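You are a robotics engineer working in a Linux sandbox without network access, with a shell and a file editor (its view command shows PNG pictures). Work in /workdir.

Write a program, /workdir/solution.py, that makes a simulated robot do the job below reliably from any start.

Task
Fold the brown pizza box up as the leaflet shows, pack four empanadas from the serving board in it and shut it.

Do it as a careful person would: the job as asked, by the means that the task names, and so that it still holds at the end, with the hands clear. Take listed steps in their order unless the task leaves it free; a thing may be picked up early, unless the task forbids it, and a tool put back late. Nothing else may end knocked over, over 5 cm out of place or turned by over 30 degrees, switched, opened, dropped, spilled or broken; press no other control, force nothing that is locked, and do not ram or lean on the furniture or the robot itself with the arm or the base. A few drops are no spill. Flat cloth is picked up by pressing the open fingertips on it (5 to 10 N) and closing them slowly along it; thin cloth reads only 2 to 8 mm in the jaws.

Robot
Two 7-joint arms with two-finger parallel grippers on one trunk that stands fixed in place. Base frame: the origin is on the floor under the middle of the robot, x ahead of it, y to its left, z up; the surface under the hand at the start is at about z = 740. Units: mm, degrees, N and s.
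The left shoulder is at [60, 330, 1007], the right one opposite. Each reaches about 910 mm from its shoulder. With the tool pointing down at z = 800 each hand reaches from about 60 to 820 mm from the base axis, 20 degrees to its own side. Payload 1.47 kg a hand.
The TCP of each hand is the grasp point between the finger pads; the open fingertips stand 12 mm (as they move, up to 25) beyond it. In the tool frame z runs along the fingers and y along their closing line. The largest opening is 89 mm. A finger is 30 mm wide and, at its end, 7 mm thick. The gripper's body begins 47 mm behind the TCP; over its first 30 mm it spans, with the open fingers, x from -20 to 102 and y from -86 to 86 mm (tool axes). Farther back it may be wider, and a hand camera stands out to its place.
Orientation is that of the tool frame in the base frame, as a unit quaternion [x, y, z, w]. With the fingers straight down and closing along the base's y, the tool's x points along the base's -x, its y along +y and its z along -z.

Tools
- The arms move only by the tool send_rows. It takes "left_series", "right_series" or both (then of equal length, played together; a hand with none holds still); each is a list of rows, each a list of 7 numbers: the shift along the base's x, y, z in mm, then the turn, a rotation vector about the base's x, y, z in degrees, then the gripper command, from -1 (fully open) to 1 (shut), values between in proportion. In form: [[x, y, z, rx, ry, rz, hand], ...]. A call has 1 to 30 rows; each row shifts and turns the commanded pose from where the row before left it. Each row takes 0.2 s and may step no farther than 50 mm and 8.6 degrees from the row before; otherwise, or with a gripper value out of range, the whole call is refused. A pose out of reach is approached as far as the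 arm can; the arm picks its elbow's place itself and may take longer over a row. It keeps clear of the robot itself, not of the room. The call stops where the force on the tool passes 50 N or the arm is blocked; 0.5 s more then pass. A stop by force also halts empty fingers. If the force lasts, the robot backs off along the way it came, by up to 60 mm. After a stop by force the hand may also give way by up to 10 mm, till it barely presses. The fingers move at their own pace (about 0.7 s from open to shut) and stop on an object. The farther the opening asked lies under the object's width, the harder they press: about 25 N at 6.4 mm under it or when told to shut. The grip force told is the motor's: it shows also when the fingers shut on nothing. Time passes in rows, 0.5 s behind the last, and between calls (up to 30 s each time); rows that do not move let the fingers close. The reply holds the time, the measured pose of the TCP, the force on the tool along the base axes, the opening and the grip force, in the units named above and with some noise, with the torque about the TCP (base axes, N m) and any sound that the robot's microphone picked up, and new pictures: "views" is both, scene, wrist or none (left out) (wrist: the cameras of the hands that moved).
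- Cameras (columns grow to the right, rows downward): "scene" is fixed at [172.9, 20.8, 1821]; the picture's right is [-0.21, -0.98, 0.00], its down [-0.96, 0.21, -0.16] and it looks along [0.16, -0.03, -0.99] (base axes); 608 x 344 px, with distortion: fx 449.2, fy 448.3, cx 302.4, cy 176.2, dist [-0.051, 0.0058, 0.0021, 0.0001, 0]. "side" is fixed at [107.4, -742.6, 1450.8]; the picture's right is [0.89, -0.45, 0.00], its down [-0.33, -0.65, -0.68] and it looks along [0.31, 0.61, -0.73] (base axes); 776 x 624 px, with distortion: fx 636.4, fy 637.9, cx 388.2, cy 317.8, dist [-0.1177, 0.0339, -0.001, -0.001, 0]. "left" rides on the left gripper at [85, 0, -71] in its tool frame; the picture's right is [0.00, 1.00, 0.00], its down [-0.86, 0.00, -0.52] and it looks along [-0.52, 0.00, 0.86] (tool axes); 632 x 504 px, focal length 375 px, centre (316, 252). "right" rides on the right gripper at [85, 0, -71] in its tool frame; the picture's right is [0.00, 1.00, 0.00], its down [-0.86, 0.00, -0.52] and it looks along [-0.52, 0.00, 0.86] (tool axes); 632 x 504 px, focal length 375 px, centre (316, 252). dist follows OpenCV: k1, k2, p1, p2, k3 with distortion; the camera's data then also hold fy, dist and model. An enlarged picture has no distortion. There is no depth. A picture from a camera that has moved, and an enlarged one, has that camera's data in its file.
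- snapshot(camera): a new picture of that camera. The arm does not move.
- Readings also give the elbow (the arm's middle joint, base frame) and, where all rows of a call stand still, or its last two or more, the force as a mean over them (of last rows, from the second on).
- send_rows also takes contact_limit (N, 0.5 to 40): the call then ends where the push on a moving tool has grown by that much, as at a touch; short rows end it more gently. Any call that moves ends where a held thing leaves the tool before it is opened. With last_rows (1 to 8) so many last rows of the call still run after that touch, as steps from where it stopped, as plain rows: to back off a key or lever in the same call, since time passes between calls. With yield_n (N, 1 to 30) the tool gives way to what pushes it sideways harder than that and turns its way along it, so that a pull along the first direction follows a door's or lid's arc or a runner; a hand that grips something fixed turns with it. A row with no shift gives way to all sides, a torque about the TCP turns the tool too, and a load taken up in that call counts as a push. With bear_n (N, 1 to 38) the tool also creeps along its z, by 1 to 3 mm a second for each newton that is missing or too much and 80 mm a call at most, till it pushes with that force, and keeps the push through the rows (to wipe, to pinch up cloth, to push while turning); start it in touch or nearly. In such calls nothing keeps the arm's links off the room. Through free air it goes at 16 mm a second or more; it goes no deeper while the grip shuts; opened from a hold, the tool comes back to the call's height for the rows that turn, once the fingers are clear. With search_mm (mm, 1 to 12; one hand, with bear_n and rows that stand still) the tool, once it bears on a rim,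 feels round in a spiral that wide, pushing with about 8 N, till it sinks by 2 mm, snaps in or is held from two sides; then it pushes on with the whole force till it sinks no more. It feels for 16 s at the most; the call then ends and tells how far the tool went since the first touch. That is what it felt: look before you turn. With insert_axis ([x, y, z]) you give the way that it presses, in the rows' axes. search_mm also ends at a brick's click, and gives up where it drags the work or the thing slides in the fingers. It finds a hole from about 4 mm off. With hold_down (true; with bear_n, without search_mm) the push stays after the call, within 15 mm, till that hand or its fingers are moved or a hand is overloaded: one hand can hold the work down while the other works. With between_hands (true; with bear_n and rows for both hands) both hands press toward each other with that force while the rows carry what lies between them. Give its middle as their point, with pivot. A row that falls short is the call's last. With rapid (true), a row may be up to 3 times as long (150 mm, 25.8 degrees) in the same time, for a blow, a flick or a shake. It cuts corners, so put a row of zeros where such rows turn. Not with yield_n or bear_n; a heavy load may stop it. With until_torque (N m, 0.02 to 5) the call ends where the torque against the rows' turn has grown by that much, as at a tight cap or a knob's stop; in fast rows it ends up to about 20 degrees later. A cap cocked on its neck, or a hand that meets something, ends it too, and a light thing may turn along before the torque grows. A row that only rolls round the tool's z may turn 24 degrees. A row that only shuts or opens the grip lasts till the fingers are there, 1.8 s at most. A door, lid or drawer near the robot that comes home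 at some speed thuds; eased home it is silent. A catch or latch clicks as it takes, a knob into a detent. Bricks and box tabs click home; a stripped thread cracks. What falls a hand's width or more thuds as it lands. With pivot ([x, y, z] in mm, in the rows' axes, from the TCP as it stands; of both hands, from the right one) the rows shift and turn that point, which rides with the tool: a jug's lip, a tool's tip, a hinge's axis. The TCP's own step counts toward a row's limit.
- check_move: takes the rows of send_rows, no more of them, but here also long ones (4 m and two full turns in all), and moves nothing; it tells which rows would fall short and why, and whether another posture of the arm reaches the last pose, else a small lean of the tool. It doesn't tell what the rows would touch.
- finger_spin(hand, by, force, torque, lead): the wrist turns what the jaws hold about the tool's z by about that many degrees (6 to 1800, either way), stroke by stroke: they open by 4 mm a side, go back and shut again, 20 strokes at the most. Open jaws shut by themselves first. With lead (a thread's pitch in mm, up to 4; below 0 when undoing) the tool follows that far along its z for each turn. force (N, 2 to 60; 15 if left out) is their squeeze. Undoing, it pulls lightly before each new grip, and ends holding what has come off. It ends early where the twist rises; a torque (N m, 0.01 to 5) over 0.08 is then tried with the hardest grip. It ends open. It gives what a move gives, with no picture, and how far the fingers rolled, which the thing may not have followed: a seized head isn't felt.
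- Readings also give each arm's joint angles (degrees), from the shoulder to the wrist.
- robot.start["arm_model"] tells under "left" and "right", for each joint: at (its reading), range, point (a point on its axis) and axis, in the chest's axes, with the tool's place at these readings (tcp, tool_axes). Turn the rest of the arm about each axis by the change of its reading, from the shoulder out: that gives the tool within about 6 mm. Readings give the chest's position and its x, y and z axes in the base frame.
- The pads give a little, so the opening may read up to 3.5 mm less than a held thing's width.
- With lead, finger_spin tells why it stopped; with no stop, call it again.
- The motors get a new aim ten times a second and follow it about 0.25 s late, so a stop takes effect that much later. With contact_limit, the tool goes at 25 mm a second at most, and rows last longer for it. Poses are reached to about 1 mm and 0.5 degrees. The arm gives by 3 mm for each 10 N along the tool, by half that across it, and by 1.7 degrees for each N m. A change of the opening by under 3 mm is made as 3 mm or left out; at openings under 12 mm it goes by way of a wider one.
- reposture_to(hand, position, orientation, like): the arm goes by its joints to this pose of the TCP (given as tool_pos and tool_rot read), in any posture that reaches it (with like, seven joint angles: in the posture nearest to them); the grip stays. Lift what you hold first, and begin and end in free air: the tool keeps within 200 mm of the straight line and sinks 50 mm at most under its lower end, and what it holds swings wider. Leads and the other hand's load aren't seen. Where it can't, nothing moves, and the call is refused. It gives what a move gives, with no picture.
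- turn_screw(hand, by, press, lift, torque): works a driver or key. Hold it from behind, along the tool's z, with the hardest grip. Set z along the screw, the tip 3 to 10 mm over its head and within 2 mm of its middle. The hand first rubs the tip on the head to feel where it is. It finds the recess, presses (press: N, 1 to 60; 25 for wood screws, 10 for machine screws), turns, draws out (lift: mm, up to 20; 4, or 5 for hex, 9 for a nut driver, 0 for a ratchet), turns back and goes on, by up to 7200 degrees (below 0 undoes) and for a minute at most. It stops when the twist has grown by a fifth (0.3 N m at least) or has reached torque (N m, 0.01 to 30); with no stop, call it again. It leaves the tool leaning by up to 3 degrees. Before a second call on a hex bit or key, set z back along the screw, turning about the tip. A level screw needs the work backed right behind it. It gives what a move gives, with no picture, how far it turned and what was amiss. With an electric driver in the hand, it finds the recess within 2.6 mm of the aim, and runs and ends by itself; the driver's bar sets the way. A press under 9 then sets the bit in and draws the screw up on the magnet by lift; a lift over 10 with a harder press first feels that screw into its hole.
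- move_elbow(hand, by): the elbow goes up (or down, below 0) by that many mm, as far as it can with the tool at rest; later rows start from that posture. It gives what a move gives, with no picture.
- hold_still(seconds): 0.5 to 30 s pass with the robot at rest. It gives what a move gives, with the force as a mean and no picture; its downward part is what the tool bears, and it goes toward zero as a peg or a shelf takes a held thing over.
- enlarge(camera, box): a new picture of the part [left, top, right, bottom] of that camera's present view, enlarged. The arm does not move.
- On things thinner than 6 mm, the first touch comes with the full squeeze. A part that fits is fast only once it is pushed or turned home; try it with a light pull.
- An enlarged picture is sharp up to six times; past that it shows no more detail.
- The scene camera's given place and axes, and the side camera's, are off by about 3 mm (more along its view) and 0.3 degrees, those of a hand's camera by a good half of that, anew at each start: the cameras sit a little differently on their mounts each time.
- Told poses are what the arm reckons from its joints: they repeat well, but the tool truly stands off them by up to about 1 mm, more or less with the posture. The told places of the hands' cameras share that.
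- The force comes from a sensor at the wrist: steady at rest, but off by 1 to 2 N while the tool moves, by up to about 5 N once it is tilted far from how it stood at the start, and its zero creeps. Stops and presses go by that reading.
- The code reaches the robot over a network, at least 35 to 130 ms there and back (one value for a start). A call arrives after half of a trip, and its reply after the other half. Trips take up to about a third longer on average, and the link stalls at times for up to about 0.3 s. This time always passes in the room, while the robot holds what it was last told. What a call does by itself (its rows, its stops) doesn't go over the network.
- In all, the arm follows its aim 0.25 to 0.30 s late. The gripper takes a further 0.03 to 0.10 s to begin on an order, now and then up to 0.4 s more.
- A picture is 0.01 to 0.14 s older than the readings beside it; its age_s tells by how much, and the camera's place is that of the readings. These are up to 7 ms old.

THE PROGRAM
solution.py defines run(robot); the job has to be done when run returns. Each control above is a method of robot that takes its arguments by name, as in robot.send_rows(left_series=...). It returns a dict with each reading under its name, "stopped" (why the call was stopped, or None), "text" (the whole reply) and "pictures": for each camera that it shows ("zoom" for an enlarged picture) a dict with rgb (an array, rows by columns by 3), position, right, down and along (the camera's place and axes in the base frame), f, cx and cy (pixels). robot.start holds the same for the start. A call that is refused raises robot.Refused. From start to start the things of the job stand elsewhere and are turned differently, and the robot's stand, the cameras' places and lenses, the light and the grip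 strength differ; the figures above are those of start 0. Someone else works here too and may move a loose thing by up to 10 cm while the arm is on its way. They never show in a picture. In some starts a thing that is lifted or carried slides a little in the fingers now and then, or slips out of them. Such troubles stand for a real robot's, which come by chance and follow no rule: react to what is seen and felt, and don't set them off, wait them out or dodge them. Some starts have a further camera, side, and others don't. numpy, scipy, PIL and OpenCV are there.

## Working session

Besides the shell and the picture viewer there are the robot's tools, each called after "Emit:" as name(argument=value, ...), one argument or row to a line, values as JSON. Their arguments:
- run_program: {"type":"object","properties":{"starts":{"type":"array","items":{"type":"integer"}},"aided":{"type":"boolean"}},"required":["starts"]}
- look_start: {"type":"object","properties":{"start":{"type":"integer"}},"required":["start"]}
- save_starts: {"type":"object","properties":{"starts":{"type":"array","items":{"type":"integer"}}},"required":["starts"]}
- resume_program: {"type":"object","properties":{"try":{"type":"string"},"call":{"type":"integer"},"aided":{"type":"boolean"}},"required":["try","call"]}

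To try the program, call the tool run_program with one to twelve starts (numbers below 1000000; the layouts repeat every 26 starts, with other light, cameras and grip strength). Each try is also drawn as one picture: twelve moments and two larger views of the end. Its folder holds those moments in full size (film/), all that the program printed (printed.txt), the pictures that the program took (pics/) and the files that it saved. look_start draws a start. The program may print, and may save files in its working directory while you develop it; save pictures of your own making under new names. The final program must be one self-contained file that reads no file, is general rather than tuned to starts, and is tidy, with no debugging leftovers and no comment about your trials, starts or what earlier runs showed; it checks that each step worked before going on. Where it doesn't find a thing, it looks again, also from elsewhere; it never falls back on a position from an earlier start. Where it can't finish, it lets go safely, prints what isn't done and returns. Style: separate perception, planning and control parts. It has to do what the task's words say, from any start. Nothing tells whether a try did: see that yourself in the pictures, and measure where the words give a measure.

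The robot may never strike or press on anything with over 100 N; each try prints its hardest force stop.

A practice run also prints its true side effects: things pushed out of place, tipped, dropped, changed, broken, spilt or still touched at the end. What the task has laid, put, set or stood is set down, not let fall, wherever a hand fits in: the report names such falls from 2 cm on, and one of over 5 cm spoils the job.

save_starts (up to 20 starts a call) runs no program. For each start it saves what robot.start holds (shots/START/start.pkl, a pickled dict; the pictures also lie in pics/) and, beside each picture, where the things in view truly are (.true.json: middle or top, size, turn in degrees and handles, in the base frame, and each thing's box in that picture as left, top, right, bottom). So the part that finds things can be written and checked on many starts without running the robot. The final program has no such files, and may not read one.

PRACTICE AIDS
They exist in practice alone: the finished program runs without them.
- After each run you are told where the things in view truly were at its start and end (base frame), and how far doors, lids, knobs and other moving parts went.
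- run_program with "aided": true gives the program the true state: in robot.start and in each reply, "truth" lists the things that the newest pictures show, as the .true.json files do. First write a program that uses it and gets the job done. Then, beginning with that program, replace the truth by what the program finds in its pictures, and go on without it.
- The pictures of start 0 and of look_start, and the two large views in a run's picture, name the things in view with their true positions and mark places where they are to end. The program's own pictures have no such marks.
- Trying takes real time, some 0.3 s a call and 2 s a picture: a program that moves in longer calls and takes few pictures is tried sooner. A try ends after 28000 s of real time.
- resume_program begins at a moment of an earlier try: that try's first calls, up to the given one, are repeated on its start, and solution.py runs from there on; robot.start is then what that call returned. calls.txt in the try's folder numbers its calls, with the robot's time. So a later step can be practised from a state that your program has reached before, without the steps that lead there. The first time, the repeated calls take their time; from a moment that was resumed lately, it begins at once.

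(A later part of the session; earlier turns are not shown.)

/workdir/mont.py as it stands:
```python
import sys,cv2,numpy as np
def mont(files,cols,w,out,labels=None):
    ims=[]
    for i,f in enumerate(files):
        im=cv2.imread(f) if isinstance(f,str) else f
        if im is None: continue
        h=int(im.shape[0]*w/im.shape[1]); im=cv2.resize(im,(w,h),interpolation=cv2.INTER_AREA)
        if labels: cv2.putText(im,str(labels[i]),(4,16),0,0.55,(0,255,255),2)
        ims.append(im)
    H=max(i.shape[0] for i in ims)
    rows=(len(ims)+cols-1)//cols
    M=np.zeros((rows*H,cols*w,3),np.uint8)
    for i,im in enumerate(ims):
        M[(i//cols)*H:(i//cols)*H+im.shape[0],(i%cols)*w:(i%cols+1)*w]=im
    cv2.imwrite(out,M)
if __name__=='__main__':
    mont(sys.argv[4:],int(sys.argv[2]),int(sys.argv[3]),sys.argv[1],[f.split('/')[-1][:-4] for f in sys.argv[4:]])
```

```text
truly, at the start (base frame, mm): brown pizza box middle [474.0, -145.0, 741.0], turned 167.0 degrees; empanada middle [600.0, 308.0, 766.0], turned -149.0 degrees; brown pizza box inside top [474.0, -147.0, 743.0], turned 167.0 degrees; empanada middle [548.0, 364.0, 766.0], turned -140.0 degrees; empanada middle [687.0, 184.0, 766.0], turned -147.0 degrees; empanada middle [639.0, 242.0, 766.0], turned -142.0 degrees; serving board middle [617.0, 276.0, 746.0], turned -144.0 degrees; brown pizza box right side middle [333.0, -112.0, 741.0], turned to 0.0 degrees (shut 90.0, open 0.0); brown pizza box right front ear middle [358.0, -7.0, 741.0], turned to -0.0 degrees (shut 90.0, open 0.0); brown pizza box front wall middle [499.0, -42.0, 741.0], turned to -0.0 degrees (shut 90.0, open 0.0); brown pizza box right back ear middle [309.0, -214.0, 741.0], turned to 0.0 degrees (shut 90.0, open 0.0);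 brown pizza box wall top middle [505.0, -16.0, 741.0], turned to -0.0 degrees (shut 90.0, open 0.0); brown pizza box inner wall middle [512.0, 10.0, 741.0], turned to -0.0 degrees (shut 90.0, open 0.0); brown pizza box back wall middle [450.0, -248.0, 741.0], turned to -0.0 degrees (shut 90.0, open 0.0); brown pizza box right lid wing middle [294.0, -318.0, 741.0], turned to 0.0 degrees (shut 90.0, open 0.0); brown pizza box left side middle [616.0, -179.0, 741.0], turned to 0.0 degrees (shut 90.0, open 0.0)
truly, at the end (base frame, mm): brown pizza box middle [454.0, -75.0, 741.0], turned -175.0 degrees; empanada middle [507.0, -45.0, 757.0], turned -175.0 degrees; brown pizza box inside top [454.0, -77.0, 743.0], turned -175.0 degrees; empanada middle [400.0, -54.0, 757.0], turned -174.0 degrees; empanada middle [512.0, -109.0, 757.0], turned -174.0 degrees; empanada middle [405.0, -116.0, 757.0], turned -174.0 degrees; brown pizza box wall top middle [447.0, 3.0, 790.0], turned to 83.1 degrees (shut 90.0, open 0.0)
truly, parts that move: brown pizza box right side turns from 90 (shut) to 0 (open) degrees: 0 at the start, 0 to 161 on the way, 89.2 at the end; brown pizza box right front ear turns from 90 (shut) to 0 (open) degrees: -0 at the start, -78 to 166 on the way, 89.6 at the end; brown pizza box front wall turns from 90 (shut) to 0 (open) degrees: -0 at the start, -0 to 90.5 on the way, 89.4 at the end; brown pizza box right back ear turns from 90 (shut) to 0 (open) degrees: 0 at the start, -78 to 163.3 on the way, 89.5 at the end; brown pizza box wall top turns from 90 (shut) to 0 (open) degrees: -0 at the start, -0.9 to 97.7 on the way, 83.1 at the end; brown pizza box inner wall turns from 90 (shut) to 0 (open) degrees: -0 at the start, -1.2 to 108.9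 on the way, 96 at the end; brown pizza box back wall turns from 90 (shut) to 0 (open) degrees: -0 at the start, -0 to 90.5 on the way, 87.3 at the end; brown pizza box right lid wing turns from 90 (shut) to 0 (open) degrees: 0 at the start, 0 to 172 on the way, 89.7 at the end
Trouble with packing empanada 4: the empanada has slipped in the jaws
The box is packed and shut.

start 137: the program ran to its end; ended at 842 s after 443 calls; force stops 0; side effects: none; picture: runs/057_start137/film.png
truly, at the start (base frame, mm): brown pizza box middle [390.0, -146.0, 741.0], turned 163.0 degrees; empanada middle [453.0, 289.0, 766.0], turned 56.0 degrees; brown pizza box inside top [390.0, -148.0, 743.0], turned 163.0 degrees; empanada middle [576.0, 200.0, 766.0], turned 58.0 degrees; empanada middle [389.0, 330.0, 766.0], turned 51.0 degrees; empanada middle [510.0, 238.0, 766.0], turned 49.0 degrees; serving board middle [484.0, 263.0, 746.0], turned 54.0 degrees; brown pizza box left lid wing middle [457.0, -386.0, 741.0], turned to 0.0 degrees (shut 90.0, open 0.0); brown pizza box left back ear middle [498.0, -290.0, 741.0], turned to 0.0 degrees (shut 90.0, open 0.0); brown pizza box lid middle [329.0, -343.0, 741.0], turned to 0.0 degrees (shut 90.0, open 0.0); brown pizza box back wall middle [359.0, -247.0, 741.0], turned to -0.0 degrees (shut 90.0, open 0.0); brown pizza box lid flap middle [300.0, -435.0, 741.0], turned to 0.0 degrees (shut 90.0, open 0.0); brown pizza box left side middle [529.0, -189.0, 741.0], turned to 0.0 degrees (shut 90.0, open 0.0); brown pizza box right lid wing middle [198.0, -306.0, 741.0], turned to 0.0 degrees (shut 90.0, open 0.0); brown pizza box right back ear middle [220.0, -203.0, 741.0], turned to 0.0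 degrees (shut 90.0, open 0.0); brown pizza box inner wall middle [438.0, 7.0, 741.0], turned to -0.0 degrees (shut 90.0, open 0.0)
truly, at the end (base frame, mm): brown pizza box middle [362.0, -213.0, 741.0], turned -172.0 degrees; empanada middle [409.0, -179.0, 757.0], turned 7.0 degrees; brown pizza box inside top [362.0, -214.0, 743.0], turned -172.0 degrees; empanada middle [303.0, -196.0, 757.0], turned 8.0 degrees; empanada middle [417.0, -243.0, 757.0], turned 9.0 degrees; empanada middle [315.0, -257.0, 757.0], turned -173.0 degrees; brown pizza box lid middle [363.0, -220.0, 790.0], turned to 92.2 degrees (shut 90.0, open 0.0); brown pizza box back wall middle [373.0, -295.0, 766.0], turned to 87.3 degrees (shut 90.0, open 0.0); brown pizza box left back ear middle [466.0, -278.0, 766.0], turned to 89.4 degrees (shut 90.0, open 0.0); brown pizza box right back ear middle [278.0, -303.0, 766.0], turned to 89.5 degrees (shut 90.0, open 0.0); brown pizza box left lid wing middle [478.0, -201.0, 772.0], turned to 90.6 degrees (shut 90.0, open 0.0); brown pizza box wall top middle [351.0, -135.0, 790.0], turned to 82.8 degrees (shut 90.0, open 0.0); brown pizza box left side middle [482.0, -196.0, 766.0], turned to 89.4 degrees (shut 90.0, open 0.0)
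truly, parts that move: brown pizza box left lid wing turns from 90 (shut) to 0 (open) degrees: 0 at the start, 0 to 172 on the way, 90.6 at the end; brown pizza box left back ear turns from 90 (shut) to 0 (open) degrees: 0 at the start, -78.9 to 163.6 on the way, 89.4 at the end; brown pizza box lid turns from 90 (shut) to 0 (open) degrees: 0 at the start, -0.2 to 92.2 on the way, 92.2 at the end; brown pizza box back wall turns from 90 (shut) to 0 (open) degrees: -0 at the start, -0 to 90.5 on the way, 87.3 at the end; brown pizza box lid flap turns from 90 (shut) to 0 (open) degrees: 0 at the start, -15.4 to 99.1 on the way, 87.3 at the end; brown pizza box left side turns from 90 (shut) to 0 (open) degrees: 0 at the start, 0 to 161.2 on the way, 89.4 at the end; brown pizza box right lid wing turns from 90 (shut) to 0 (open) degrees: 0 at the start, 0 to 172 on the way, 89.4 at the end; brown pizza box right back ear turns from 90 (shut) to 0 (open) degrees: 0 at the start, -78 to 165.8 on the way, 89.5 at the end
Trouble with packing empanada 4: the empanada has slipped in the jaws
Trouble with packing empanada 4: the empanada was hemmed in
The box is packed and shut.

start 139: the program ran to its end; ended at 778 s after 403 calls; force stops 0; side effects: none; picture: runs/057_start139/film.png
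truly, at the start (base frame, mm): brown pizza box middle [427.0, -160.0, 741.0], turned -169.0 degrees; empanada middle [421.0, 195.0, 766.0], turned 60.0 degrees; brown pizza box inside top [428.0, -162.0, 743.0], turned -169.0 degrees; empanada middle [554.0, 123.0, 766.0], turned 58.0 degrees; empanada middle [626.0, 96.0, 766.0], turned 67.0 degrees; empanada middle [490.0, 164.0, 766.0], turned 65.0 degrees; serving board middle [525.0, 143.0, 746.0], turned 63.0 degrees; brown pizza box front wall middle [407.0, -57.0, 741.0], turned to -0.0 degrees (shut 90.0, open 0.0); brown pizza box wall top middle [402.0, -30.0, 741.0], turned to -0.0 degrees (shut 90.0, open 0.0); brown pizza box inner wall middle [397.0, -3.0, 741.0], turned to -0.0 degrees (shut 90.0, open 0.0); brown pizza box back wall middle [447.0, -264.0, 741.0], turned to -0.0 degrees (shut 90.0, open 0.0); brown pizza box left side middle [570.0, -133.0, 741.0], turned to 0.0 degrees (shut 90.0, open 0.0); brown pizza box left front ear middle [550.0, -27.0, 741.0], turned to -0.0 degrees (shut 90.0, open 0.0); brown pizza box right side middle [284.0, -188.0, 741.0], turned to 0.0 degrees (shut 90.0, open 0.0); brown pizza box left back ear middle [590.0, -236.0, 741.0], turned to 0.0 degrees (shut 90.0, open 0.0); brown pizza box right front ear middle [264.0, -82.0, 741.0], turned to -0.0 degrees (shut 90.0, open 0.0)
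truly, at the end (base frame, mm): brown pizza box middle [391.0, -193.0, 741.0], turned -173.0 degrees; empanada middle [439.0, -161.0, 757.0], turned 7.0 degrees; brown pizza box inside top [391.0, -195.0, 743.0], turned -173.0 degrees; empanada middle [335.0, -175.0, 757.0], turned 6.0 degrees; empanada middle [453.0, -224.0, 757.0], turned -174.0 degrees; empanada middle [345.0, -238.0, 757.0], turned 7.0 degrees; brown pizza box lid middle [392.0, -201.0, 789.0], turned to 93.3 degrees (shut 90.0, open 0.0); brown pizza box back wall middle [401.0, -276.0, 766.0], turned to 87.4 degrees (shut 90.0, open 0.0); brown pizza box left back ear middle [495.0, -260.0, 766.0], turned to 89.5 degrees (shut 90.0, open 0.0); brown pizza box right back ear middle [306.0, -283.0, 766.0], turned to 89.4 degrees (shut 90.0, open 0.0)
truly, parts that move: brown pizza box front wall turns from 90 (shut) to 0 (open) degrees: -0 at the start, -0 to 90.7 on the way, 89.4 at the end; brown pizza box wall top turns from 90 (shut) to 0 (open) degrees: -0 at the start, -0.1 to 97.9 on the way, 85.5 at the end; brown pizza box inner wall turns from 90 (shut) to 0 (open) degrees: -0 at the start, -1.4 to 109.4 on the way, 93.7 at the end; brown pizza box back wall turns from 90 (shut) to 0 (open) degrees: -0 at the start, -0 to 90.5 on the way, 87.4 at the end; brown pizza box left side turns from 90 (shut) to 0 (open) degrees: 0 at the start, 0 to 161.1 on the way, 89.3 at the end; brown pizza box left front ear turns from 90 (shut) to 0 (open) degrees: -0 at the start, -78.5 to 168.7 on the way, 89.6 at the end; brown pizza box right side turns from 90 (shut) to 0 (open) degrees: 0 at the start, 0 to 161.1 on the way, 89.3 at the end; brown pizza box left back ear turns from 90 (shut)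 to 0 (open) degrees: 0 at the start, -78.4 to 162.5 on the way, 89.5 at the end
The box is packed and shut.

start 141: the program ran to its end; ended at 858 s after 445 calls; force stops 0; side effects: none; picture: runs/057_start141/film.png
truly, at the start (base frame, mm): brown pizza box middle [453.0, -207.0, 741.0], turned 167.0 degrees; empanada middle [615.0, 168.0, 766.0], turned -72.0 degrees; brown pizza box inside top [453.0, -209.0, 743.0], turned 167.0 degrees; empanada middle [404.0, 82.0, 766.0], turned -65.0 degrees; empanada middle [546.0, 137.0, 766.0], turned -67.0 degrees; empanada middle [472.0, 117.0, 766.0], turned -74.0 degrees; brown pizza box front wall middle [476.0, -104.0, 741.0], turned to -0.0 degrees (shut 90.0, open 0.0); brown pizza box wall top middle [482.0, -77.0, 741.0], turned to -0.0 degrees (shut 90.0, open 0.0); brown pizza box right side middle [311.0, -175.0, 741.0], turned to 0.0 degrees (shut 90.0, open 0.0); brown pizza box back wall middle [430.0, -311.0, 741.0], turned to -0.0 degrees (shut 90.0, open 0.0); brown pizza box inner wall middle [488.0, -51.0, 741.0], turned to -0.0 degrees (shut 90.0, open 0.0); brown pizza box right front ear middle [335.0, -71.0, 741.0], turned to -0.0 degrees (shut 90.0, open 0.0); serving board middle [507.0, 125.0, 746.0], turned -69.0 degrees; brown pizza box right back ear middle [288.0, -278.0, 741.0], turned to 0.0 degrees (shut 90.0, open 0.0); brown pizza box left side middle [595.0, -239.0, 741.0], turned to 0.0 degrees (shut 90.0, open 0.0); brown pizza box left front ear middle [619.0, -134.0, 741.0], turned to -0.0 degrees (shut 90.0, open 0.0)
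truly, at the end (base frame, mm): brown pizza box middle [385.0, -193.0, 741.0], turned -172.0 degrees; empanada middle [437.0, -160.0, 757.0], turned 7.0 degrees; brown pizza box inside top [385.0, -194.0, 743.0], turned -172.0 degrees; empanada middle [330.0, -175.0, 757.0], turned 7.0 degrees; empanada middle [445.0, -223.0, 757.0], turned 7.0 degrees; empanada middle [338.0, -238.0, 757.0], turned 7.0 degrees; brown pizza box lid middle [386.0, -200.0, 789.0], turned to 92.7 degrees (shut 90.0, open 0.0); brown pizza box back wall middle [396.0, -275.0, 766.0], turned to 87.4 degrees (shut 90.0, open 0.0); brown pizza box right back ear middle [301.0, -283.0, 766.0], turned to 89.4 degrees (shut 90.0, open 0.0); brown pizza box left back ear middle [489.0, -258.0, 766.0], turned to 89.4 degrees (shut 90.0, open 0.0)
truly, parts that move: brown pizza box front wall turns from 90 (shut) to 0 (open) degrees: -0 at the start, -0 to 90.7 on the way, 89.4 at the end; brown pizza box wall top turns from 90 (shut) to 0 (open) degrees: -0 at the start, -1.3 to 98 on the way, 83.8 at the end; brown pizza box right side turns from 90 (shut) to 0 (open) degrees: 0 at the start, 0 to 161.2 on the way, 89.2 at the end; brown pizza box back wall turns from 90 (shut) to 0 (open) degrees: -0 at the start, -0 to 90.5 on the way, 87.4 at the end; brown pizza box inner wall turns from 90 (shut) to 0 (open) degrees: -0 at the start, -1.3 to 108.7 on the way, 95.3 at the end; brown pizza box right front ear turns from 90 (shut) to 0 (open) degrees: -0 at the start, -78.8 to 167.5 on the way, 89.6 at the end; brown pizza box right back ear turns from 90 (shut) to 0 (open) degrees: 0 at the start, -78.7 to 166.1 on the way, 89.4 at the end; brown pizza box left side turns from 90 (shut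) to 0 (open) degrees: 0 at the start, 0 to 161.2 on the way, 89.8 at the end
The box is packed and shut.

start 143: the program ran to its end; ended at 780 s after 422 calls; force stops 0; side effects: none; picture: runs/057_start143/film.png
truly, at the start (base frame, mm): brown pizza box middle [439.0, -190.0, 741.0], turned 148.0 degrees; empanada middle [488.0, 142.0, 766.0], turned -146.0 degrees; brown pizza box inside top [438.0, -192.0, 743.0], turned 148.0 degrees; empanada middle [439.0, 200.0, 766.0], turned -141.0 degrees; empanada middle [400.0, 266.0, 766.0], turned -148.0 degrees; empanada middle [348.0, 322.0, 766.0], turned -139.0 degrees; serving board middle [418.0, 234.0, 746.0], turned -143.0 degrees; brown pizza box front wall middle [495.0, -100.0, 741.0], turned to -0.0 degrees (shut 90.0, open 0.0); brown pizza box wall top middle [509.0, -77.0, 741.0], turned to -0.0 degrees (shut 90.0, open 0.0); brown pizza box back wall middle [384.0, -280.0, 741.0], turned to -0.0 degrees (shut 90.0, open 0.0); brown pizza box right side middle [315.0, -114.0, 741.0], turned to 0.0 degrees (shut 90.0, open 0.0); brown pizza box inner wall middle [523.0, -54.0, 741.0], turned to -0.0 degrees (shut 90.0, open 0.0); brown pizza box right front ear middle [372.0, -22.0, 741.0], turned to -0.0 degrees (shut 90.0, open 0.0); brown pizza box left side middle [563.0, -266.0, 741.0], turned to 0.0 degrees (shut 90.0, open 0.0); brown pizza box right back ear middle [260.0, -204.0, 741.0], turned to 0.0 degrees (shut 90.0, open 0.0); brown pizza box left front ear middle [619.0, -175.0, 741.0], turned to -0.0 degrees (shut 90.0, open 0.0)
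truly, at the end (base frame, mm): brown pizza box middle [381.0, -174.0, 741.0], turned -169.0 degrees; empanada middle [427.0, -137.0, 757.0], turned -168.0 degrees; brown pizza box inside top [382.0, -175.0, 743.0], turned -169.0 degrees; empanada middle [321.0, -159.0, 757.0], turned -169.0 degrees; empanada middle [439.0, -200.0, 757.0], turned -168.0 degrees; empanada middle [333.0, -222.0, 757.0], turned -169.0 degrees; brown pizza box lid middle [383.0, -181.0, 790.0], turned to 92.4 degrees (shut 90.0, open 0.0); brown pizza box back wall middle [397.0, -255.0, 766.0], turned to 87.3 degrees (shut 90.0, open 0.0); brown pizza box right back ear middle [303.0, -269.0, 766.0], turned to 89.5 degrees (shut 90.0, open 0.0); brown pizza box left back ear middle [489.0, -233.0, 765.0], turned to 89.4 degrees (shut 90.0, open 0.0); serving board middle [417.0, 238.0, 746.0], turned -143.0 degrees
truly, parts that move: brown pizza box front wall turns from 90 (shut) to 0 (open) degrees: -0 at the start, -0.1 to 90.8 on the way, 89.4 at the end; brown pizza box wall top turns from 90 (shut) to 0 (open) degrees: -0 at the start, -1.5 to 97.7 on the way, 82.5 at the end; brown pizza box back wall turns from 90 (shut) to 0 (open) degrees: -0 at the start, -0.1 to 90.5 on the way, 87.3 at the end; brown pizza box right side turns from 90 (shut) to 0 (open) degrees: 0 at the start, 0 to 161 on the way, 89.2 at the end; brown pizza box inner wall turns from 90 (shut) to 0 (open) degrees: -0 at the start, -1.1 to 109.1 on the way, 96.6 at the end; brown pizza box right front ear turns from 90 (shut) to 0 (open) degrees: -0 at the start, -78.1 to 166.8 on the way, 89.6 at the end; brown pizza box left side turns from 90 (shut) to 0 (open) degrees: 0 at the start, 0 to 161.2 on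 the way, 89.9 at the end; brown pizza box right back ear turns from 90 (shut) to 0 (open) degrees: 0 at the start, -78.1 to 167.1 on the way, 89.5 at the end
Trouble with folding the back ears in: the pictures don't show it done
The box is packed and shut.

start 146: the program ran to its end; ended at 805 s after 425 calls; force stops 0; side effects: none; picture: runs/057_start146/film.png
truly, at the start (base frame, mm): brown pizza box middle [461.0, -213.0, 741.0], turned 172.0 degrees; empanada middle [585.0, 214.0, 766.0], turned 112.0 degrees; brown pizza box inside top [461.0, -215.0, 743.0], turned 172.0 degrees; empanada middle [370.0, 139.0, 766.0], turned 105.0 degrees; empanada middle [441.0, 167.0, 766.0], turned 110.0 degrees; empanada middle [515.0, 183.0, 766.0], turned 103.0 degrees; serving board middle [480.0, 176.0, 746.0], turned 108.0 degrees; brown pizza box front wall middle [476.0, -108.0, 741.0], turned to -0.0 degrees (shut 90.0, open 0.0); brown pizza box right side middle [317.0, -192.0, 741.0], turned to 0.0 degrees (shut 90.0, open 0.0); brown pizza box back wall middle [446.0, -318.0, 741.0], turned to -0.0 degrees (shut 90.0, open 0.0); brown pizza box wall top middle [480.0, -81.0, 741.0], turned to -0.0 degrees (shut 90.0, open 0.0); brown pizza box right front ear middle [333.0, -86.0, 741.0], turned to -0.0 degrees (shut 90.0, open 0.0); brown pizza box inner wall middle [484.0, -55.0, 741.0], turned to -0.0 degrees (shut 90.0, open 0.0); brown pizza box right back ear middle [302.0, -296.0, 741.0], turned to 0.0 degrees (shut 90.0, open 0.0); brown pizza box left side middle [605.0, -234.0, 741.0], turned to 0.0 degrees (shut 90.0, open 0.0); brown pizza box left front ear middle [621.0, -128.0, 741.0], turned to -0.0 degrees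 (shut 90.0, open 0.0)
truly, at the end (base frame, mm): brown pizza box middle [392.0, -199.0, 741.0], turned -173.0 degrees; empanada middle [445.0, -166.0, 757.0], turned -173.0 degrees; brown pizza box inside top [392.0, -200.0, 743.0], turned -173.0 degrees; empanada middle [338.0, -180.0, 757.0], turned -172.0 degrees; empanada middle [453.0, -228.0, 757.0], turned -172.0 degrees; empanada middle [345.0, -242.0, 757.0], turned -173.0 degrees; brown pizza box lid middle [393.0, -206.0, 790.0], turned to 92.5 degrees (shut 90.0, open 0.0); brown pizza box back wall middle [403.0, -281.0, 766.0], turned to 87.3 degrees (shut 90.0, open 0.0); brown pizza box right back ear middle [308.0, -289.0, 766.0], turned to 89.5 degrees (shut 90.0, open 0.0); brown pizza box left back ear middle [496.0, -264.0, 765.0], turned to 89.4 degrees (shut 90.0, open 0.0); serving board middle [480.0, 176.0, 746.0], turned 108.0 degrees; brown pizza box wall top middle [382.0, -121.0, 790.0], turned to 83.1 degrees (shut 90.0, open 0.0); brown pizza box right lid wing middle [276.0, -218.0, 771.0], turned to 89.5 degrees (shut 90.0, open 0.0); brown pizza box left lid wing middle [509.0, -188.0, 771.0], turned to 89.4 degrees (shut 90.0, open 0.0)
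truly, parts that move: brown pizza box front wall turns from 90 (shut) to 0 (open) degrees: -0 at the start, -0 to 90.8 on the way, 89.4 at the end; brown pizza box right side turns from 90 (shut) to 0 (open) degrees: 0 at the start, 0 to 161.1 on the way, 89.2 at the end; brown pizza box back wall turns from 90 (shut) to 0 (open) degrees: -0 at the start, -0 to 90.5 on the way, 87.3 at the end; brown pizza box wall top turns from 90 (shut) to 0 (open) degrees: -0 at the start, -1.6 to 98 on the way, 83.1 at the end; brown pizza box right front ear turns from 90 (shut) to 0 (open) degrees: -0 at the start, -78.2 to 167.4 on the way, 89.6 at the end; brown pizza box inner wall turns from 90 (shut) to 0 (open) degrees: -0 at the start, -1.2 to 108.6 on the way, 95.9 at the end; brown pizza box right back ear turns from 90 (shut) to 0 (open) degrees: 0 at the start, -78.2 to 161.5 on the way, 89.5 at the end; brown pizza box left side turns from 90 (shut) to 0 (open) degrees: 0 at the start, 0 to 160.9 on the way, 90.1 at the end
The box is packed and shut.

start 149: the program ran to its end; ended at 789 s after 410 calls; force stops 1, the hardest at 51 N; side effects: none; picture: runs/057_start149/film.png
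truly, at the start (base frame, mm): brown pizza box middle [427.0, -194.0, 741.0], turned -176.0 degrees; empanada middle [566.0, 108.0, 766.0], turned -102.0 degrees; brown pizza box inside top [427.0, -195.0, 743.0], turned -176.0 degrees; empanada middle [641.0, 92.0, 766.0], turned -95.0 degrees; empanada middle [490.0, 108.0, 766.0], turned -93.0 degrees; empanada middle [717.0, 88.0, 766.0], turned -100.0 degrees; serving board middle [601.0, 99.0, 746.0], turned -97.0 degrees; brown pizza box inner wall middle [416.0, -34.0, 741.0], turned to -0.0 degrees (shut 90.0, open 0.0); brown pizza box wall top middle [418.0, -61.0, 741.0], turned to -0.0 degrees (shut 90.0, open 0.0); brown pizza box front wall middle [420.0, -88.0, 741.0], turned to -0.0 degrees (shut 90.0, open 0.0); brown pizza box back wall middle [435.0, -299.0, 741.0], turned to -0.0 degrees (shut 90.0, open 0.0); brown pizza box left front ear middle [565.0, -76.0, 741.0], turned to -0.0 degrees (shut 90.0, open 0.0); brown pizza box right side middle [282.0, -204.0, 741.0], turned to 0.0 degrees (shut 90.0, open 0.0); brown pizza box left side middle [573.0, -183.0, 741.0], turned to 0.0 degrees (shut 90.0, open 0.0); brown pizza box right front ear middle [274.0, -97.0, 741.0], turned to -0.0 degrees (shut 90.0, open 0.0); brown pizza box right back ear middle [290.0, -309.0, 741.0], turned to 0.0 degrees (shut 90.0, open 0.0)
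truly, at the end (base frame, mm): brown pizza box middle [434.0, -160.0, 741.0], turned -177.0 degrees; empanada middle [488.0, -130.0, 757.0], turned 4.0 degrees; brown pizza box inside top [434.0, -161.0, 743.0], turned -177.0 degrees; empanada middle [380.0, -136.0, 757.0], turned 4.0 degrees; empanada middle [492.0, -193.0, 757.0], turned 3.0 degrees; empanada middle [385.0, -200.0, 757.0], turned 4.0 degrees; brown pizza box lid middle [435.0, -170.0, 808.0], turned to 79.8 degrees (shut 90.0, open 0.0); brown pizza box back wall middle [439.0, -243.0, 766.0], turned to 86.0 degrees (shut 90.0, open 0.0); brown pizza box left back ear middle [533.0, -233.0, 766.0], turned to 89.3 degrees (shut 90.0, open 0.0); brown pizza box right back ear middle [344.0, -243.0, 766.0], turned to 89.3 degrees (shut 90.0, open 0.0); brown pizza box left lid wing middle [551.0, -156.0, 791.0], turned to 89.7 degrees (shut 90.0, open 0.0); brown pizza box right lid wing middle [317.0, -169.0, 791.0], turned to 90.1 degrees (shut 90.0, open 0.0); brown pizza box lid flap middle [430.0, -91.0, 808.0], turned to 88.6 degrees (shut 90.0, open 0.0)
truly, parts that move: brown pizza box inner wall turns from 90 (shut) to 0 (open) degrees: -0 at the start, -1.3 to 108.7 on the way, 84.2 at the end; brown pizza box wall top turns from 90 (shut) to 0 (open) degrees: -0 at the start, -1 to 97.8 on the way, 94.9 at the end; brown pizza box front wall turns from 90 (shut) to 0 (open) degrees: -0 at the start, -0 to 90.6 on the way, 89.4 at the end; brown pizza box back wall turns from 90 (shut) to 0 (open) degrees: -0 at the start, -0.1 to 90.5 on the way, 86 at the end; brown pizza box left front ear turns from 90 (shut) to 0 (open) degrees: -0 at the start, -75.8 to 168.1 on the way, 89.6 at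 the end; brown pizza box right side turns from 90 (shut) to 0 (open) degrees: 0 at the start, 0 to 161.3 on the way, 89.7 at the end; brown pizza box left side turns from 90 (shut) to 0 (open) degrees: 0 at the start, 0 to 160.4 on the way, 88.9 at the end; brown pizza box right front ear turns from 90 (shut) to 0 (open) degrees: -0 at the start, -78.5 to 168.5 on the way, 89.6 at the end
Trouble with shutting the box: a move was cut short: stopped in row 9 (left hand): the force on the tool passed its limit at 51 N (the readings are from after the stop); the commanded pose is now the measured one
The box is packed and shut.

start 152: the program ran to its end; ended at 744 s after 381 calls; force stops 0; side effects: none; picture: runs/057_start152/film.png
truly, at the start (base frame, mm): brown pizza box middle [414.0, -167.0, 741.0], turned 178.0 degrees; empanada middle [571.0, 107.0, 766.0], turned 96.0 degrees; brown pizza box inside top [414.0, -169.0, 743.0], turned 178.0 degrees; empanada middle [344.0, 94.0, 766.0], turned 89.0 degrees; empanada middle [420.0, 101.0, 766.0], turned 94.0 degrees; empanada middle [496.0, 96.0, 766.0], turned 87.0 degrees; brown pizza box back wall middle [410.0, -273.0, 741.0], turned to -0.0 degrees (shut 90.0, open 0.0); brown pizza box left back ear middle [556.0, -277.0, 741.0], turned to 0.0 degrees (shut 90.0, open 0.0); brown pizza box left side middle [559.0, -172.0, 741.0], turned to 0.0 degrees (shut 90.0, open 0.0); brown pizza box lid middle [407.0, -373.0, 741.0], turned to 0.0 degrees (shut 90.0, open 0.0); brown pizza box front wall middle [417.0, -61.0, 741.0], turned to -0.0 degrees (shut 90.0, open 0.0); brown pizza box left lid wing middle [542.0, -381.0, 741.0], turned to 0.0 degrees (shut 90.0, open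 0.0); brown pizza box left front ear middle [563.0, -65.0, 741.0], turned to -0.0 degrees (shut 90.0, open 0.0); brown pizza box wall top middle [418.0, -34.0, 741.0], turned to -0.0 degrees (shut 90.0, open 0.0); brown pizza box right back ear middle [265.0, -267.0, 741.0], turned to 0.0 degrees (shut 90.0, open 0.0); brown pizza box right side middle [268.0, -162.0, 741.0], turned to 0.0 degrees (shut 90.0, open 0.0)
truly, at the end (base frame, mm): brown pizza box middle [393.0, -194.0, 741.0], turned -172.0 degrees; empanada middle [444.0, -161.0, 757.0], turned -173.0 degrees; brown pizza box inside top [393.0, -196.0, 743.0], turned -172.0 degrees; empanada middle [338.0, -177.0, 757.0], turned -173.0 degrees; empanada middle [454.0, -224.0, 757.0], turned -173.0 degrees; empanada middle [347.0, -239.0, 757.0], turned -173.0 degrees; brown pizza box lid middle [393.0, -200.0, 790.0], turned to 91.4 degrees (shut 90.0, open 0.0); brown pizza box back wall middle [404.0, -275.0, 766.0], turned to 88.6 degrees (shut 90.0, open 0.0); brown pizza box right back ear middle [310.0, -285.0, 766.0], turned to 89.5 degrees (shut 90.0, open 0.0); brown pizza box left back ear middle [497.0, -258.0, 765.0], turned to 89.5 degrees (shut 90.0, open 0.0); serving board middle [460.0, 100.0, 746.0], turned 92.0 degrees; brown pizza box wall top middle [381.0, -116.0, 790.0], turned to 82.1 degrees (shut 90.0, open 0.0)
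truly, parts that move: brown pizza box back wall turns from 90 (shut) to 0 (open) degrees: -0 at the start, -0.1 to 90.5 on the way, 88.6 at the end; brown pizza box left back ear turns from 90 (shut) to 0 (open) degrees: 0 at the start, -78.9 to 166.3 on the way, 89.5 at the end; brown pizza box left side turns from 90 (shut) to 0 (open) degrees: 0 at the start, 0 to 161.2 on the way, 90 at the end; brown pizza box lid turns from 90 (shut) to 0 (open) degrees: 0 at the start, -0.3 to 91.4 on the way, 91.4 at the end; brown pizza box front wall turns from 90 (shut) to 0 (open) degrees: -0 at the start, -0 to 90.7 on the way, 89.4 at the end; brown pizza box left lid wing turns from 90 (shut) to 0 (open) degrees: 0 at the start, 0 to 172 on the way, 91.1 at the end; brown pizza box left front ear turns from 90 (shut) to 0 (open) degrees: -0 at the start, -78.9 to 166.7 on the way, 89.6 at the end; brown pizza box wall top turns from 90 (shut) to 0 (open) degrees: -0 at the start, -0 to 98.5 on the way, 82.1 at the end
The box is packed and shut.

start 155: the program ran to its end; ended at 859 s after 460 calls; force stops 0; side effects: none; picture: runs/057_start155/film.png
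truly, at the start (base frame, mm): brown pizza box middle [389.0, -224.0, 741.0], turned -167.0 degrees; empanada middle [457.0, 98.0, 766.0], turned -169.0 degrees; brown pizza box inside top [390.0, -225.0, 743.0], turned -167.0 degrees; empanada middle [452.0, 175.0, 766.0], turned -176.0 degrees; empanada middle [432.0, 248.0, 766.0], turned -167.0 degrees; empanada middle [474.0, 24.0, 766.0], turned -174.0 degrees; serving board middle [453.0, 139.0, 746.0], turned -171.0 degrees; brown pizza box back wall middle [414.0, -327.0, 741.0], turned to -0.0 degrees (shut 90.0, open 0.0); brown pizza box left side middle [531.0, -190.0, 741.0], turned to 0.0 degrees (shut 90.0, open 0.0); brown pizza box left back ear middle [555.0, -293.0, 741.0], turned to 0.0 degrees (shut 90.0, open 0.0); brown pizza box front wall middle [365.0, -121.0, 741.0], turned to -0.0 degrees (shut 90.0, open 0.0); brown pizza box lid middle [437.0, -425.0, 741.0], turned to 0.0 degrees (shut 90.0, open 0.0); leaflet middle [693.0, -219.0, 873.0], turned -82.0 degrees; brown pizza box wall top middle [359.0, -94.0, 741.0], turned to -0.0 degrees (shut 90.0, open 0.0); brown pizza box left front ear middle [506.0, -86.0, 741.0], turned to -0.0 degrees (shut 90.0, open 0.0); brown pizza box right side middle [248.0, -257.0, 741.0], turned to 0.0 degrees (shut 90.0, open 0.0)
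truly, at the end (base frame, mm): brown pizza box middle [362.0, -214.0, 741.0], turned -172.0 degrees; empanada middle [413.0, -181.0, 757.0], turned -171.0 degrees; brown pizza box inside top [362.0, -215.0, 743.0], turned -172.0 degrees; empanada middle [305.0, -196.0, 757.0], turned -171.0 degrees; brown pizza box lid middle [362.0, -220.0, 789.0], turned to 92.0 degrees (shut 90.0, open 0.0); brown pizza box back wall middle [373.0, -295.0, 766.0], turned to 88.2 degrees (shut 90.0, open 0.0); brown pizza box left back ear middle [467.0, -278.0, 766.0], turned to 89.4 degrees (shut 90.0, open 0.0); brown pizza box right back ear middle [279.0, -305.0, 766.0], turned to 89.4 degrees (shut 90.0, open 0.0); brown pizza box left lid wing middle [478.0, -200.0, 771.0], turned to 90.2 degrees (shut 90.0, open 0.0); brown pizza box wall top middle [350.0, -136.0, 790.0], turned to 81.8 degrees (shut 90.0, open 0.0); serving board middle [453.0, 139.0, 746.0], turned -171.0 degrees; brown pizza box left side middle [482.0, -196.0, 766.0], turned to 89.2 degrees (shut 90.0, open 0.0)
truly, parts that move: brown pizza box back wall turns from 90 (shut) to 0 (open) degrees: -0 at the start, -0 to 90.5 on the way, 88.2 at the end; brown pizza box left side turns from 90 (shut) to 0 (open) degrees: 0 at the start, 0 to 160.4 on the way, 89.2 at the end; brown pizza box left back ear turns from 90 (shut) to 0 (open) degrees: 0 at the start, -75.7 to 165.8 on the way, 89.4 at the end; brown pizza box front wall turns from 90 (shut) to 0 (open) degrees: -0 at the start, -0 to 90.6 on the way, 89.4 at the end; brown pizza box lid turns from 90 (shut) to 0 (open) degrees: 0 at the start, -0.4 to 92 on the way, 92 at the end; brown pizza box wall top turns from 90 (shut) to 0 (open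) degrees: -0 at the start, -1.1 to 97.8 on the way, 81.8 at the end; brown pizza box left front ear turns from 90 (shut) to 0 (open) degrees: -0 at the start, -75.8 to 166.8 on the way, 89.6 at the end; brown pizza box right side turns from 90 (shut) to 0 (open) degrees: 0 at the start, 0 to 161.3 on the way, 89.2 at the end
The box is packed and shut.
```

```bash
cd /workdir; ls runs/057_start149/film runs/057_start149/pics | tail -32 | tr '\n' ' '; tail -32 runs/057_start149/calls.txt | awk '{printf "%s:%.1f%s ", $1, $2-p, substr($4,1,2); p=$2}'; python3 - <<'EOF'
import glob,cv2
from mont import mont
F=[];L=[]
for s in (130,131,133,135,137,139,141,143,146,149,152,155):
    f=sorted(glob.glob('runs/057_start%d/pics/*_right.png'%s))[-1]; im=cv2.imread(f)[60:400,130:510]; F.append(im); L.append(s)
mont(F,4,380,'my/m.png',L)
EOF
```

```text
390_right.json 390_right.png 398_left.json 398_left.png 399_right.json 399_right.png 402_left.json 402_left.png 404_left.json 404_left.png 409_right.json 409_right.png 417_left.json 417_left.png 418_right.json 418_right.png 421_left.json 421_left.png 423_left.json 423_left.png 428_right.json 428_right.png 436_left.json 436_left.png 437_right.json 437_right.png 442_right.json 442_right.png 461_left.json 461_left.png 462_right.json 462_right.png 379:735.4se 380:1.0se 381:1.6se 382:1.0se 383:2.8re 384:0.8re 385:0.0sn 386:0.2sn 387:3.4se 388:2.0re 389:1.4se 390:1.7re 391:0.2sn 392:1.9se 393:1.0se 394:4.6se 395:1.6se 396:1.6se 397:1.9se 398:2.7se 399:1.6se 400:2.3se 401:2.7se 402:2.3se 403:3.6se 404:3.2se 405:1.4se 406:2.1re 407:1.4se 408:1.6re 409:0.1sn 410:0.1sn 
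```

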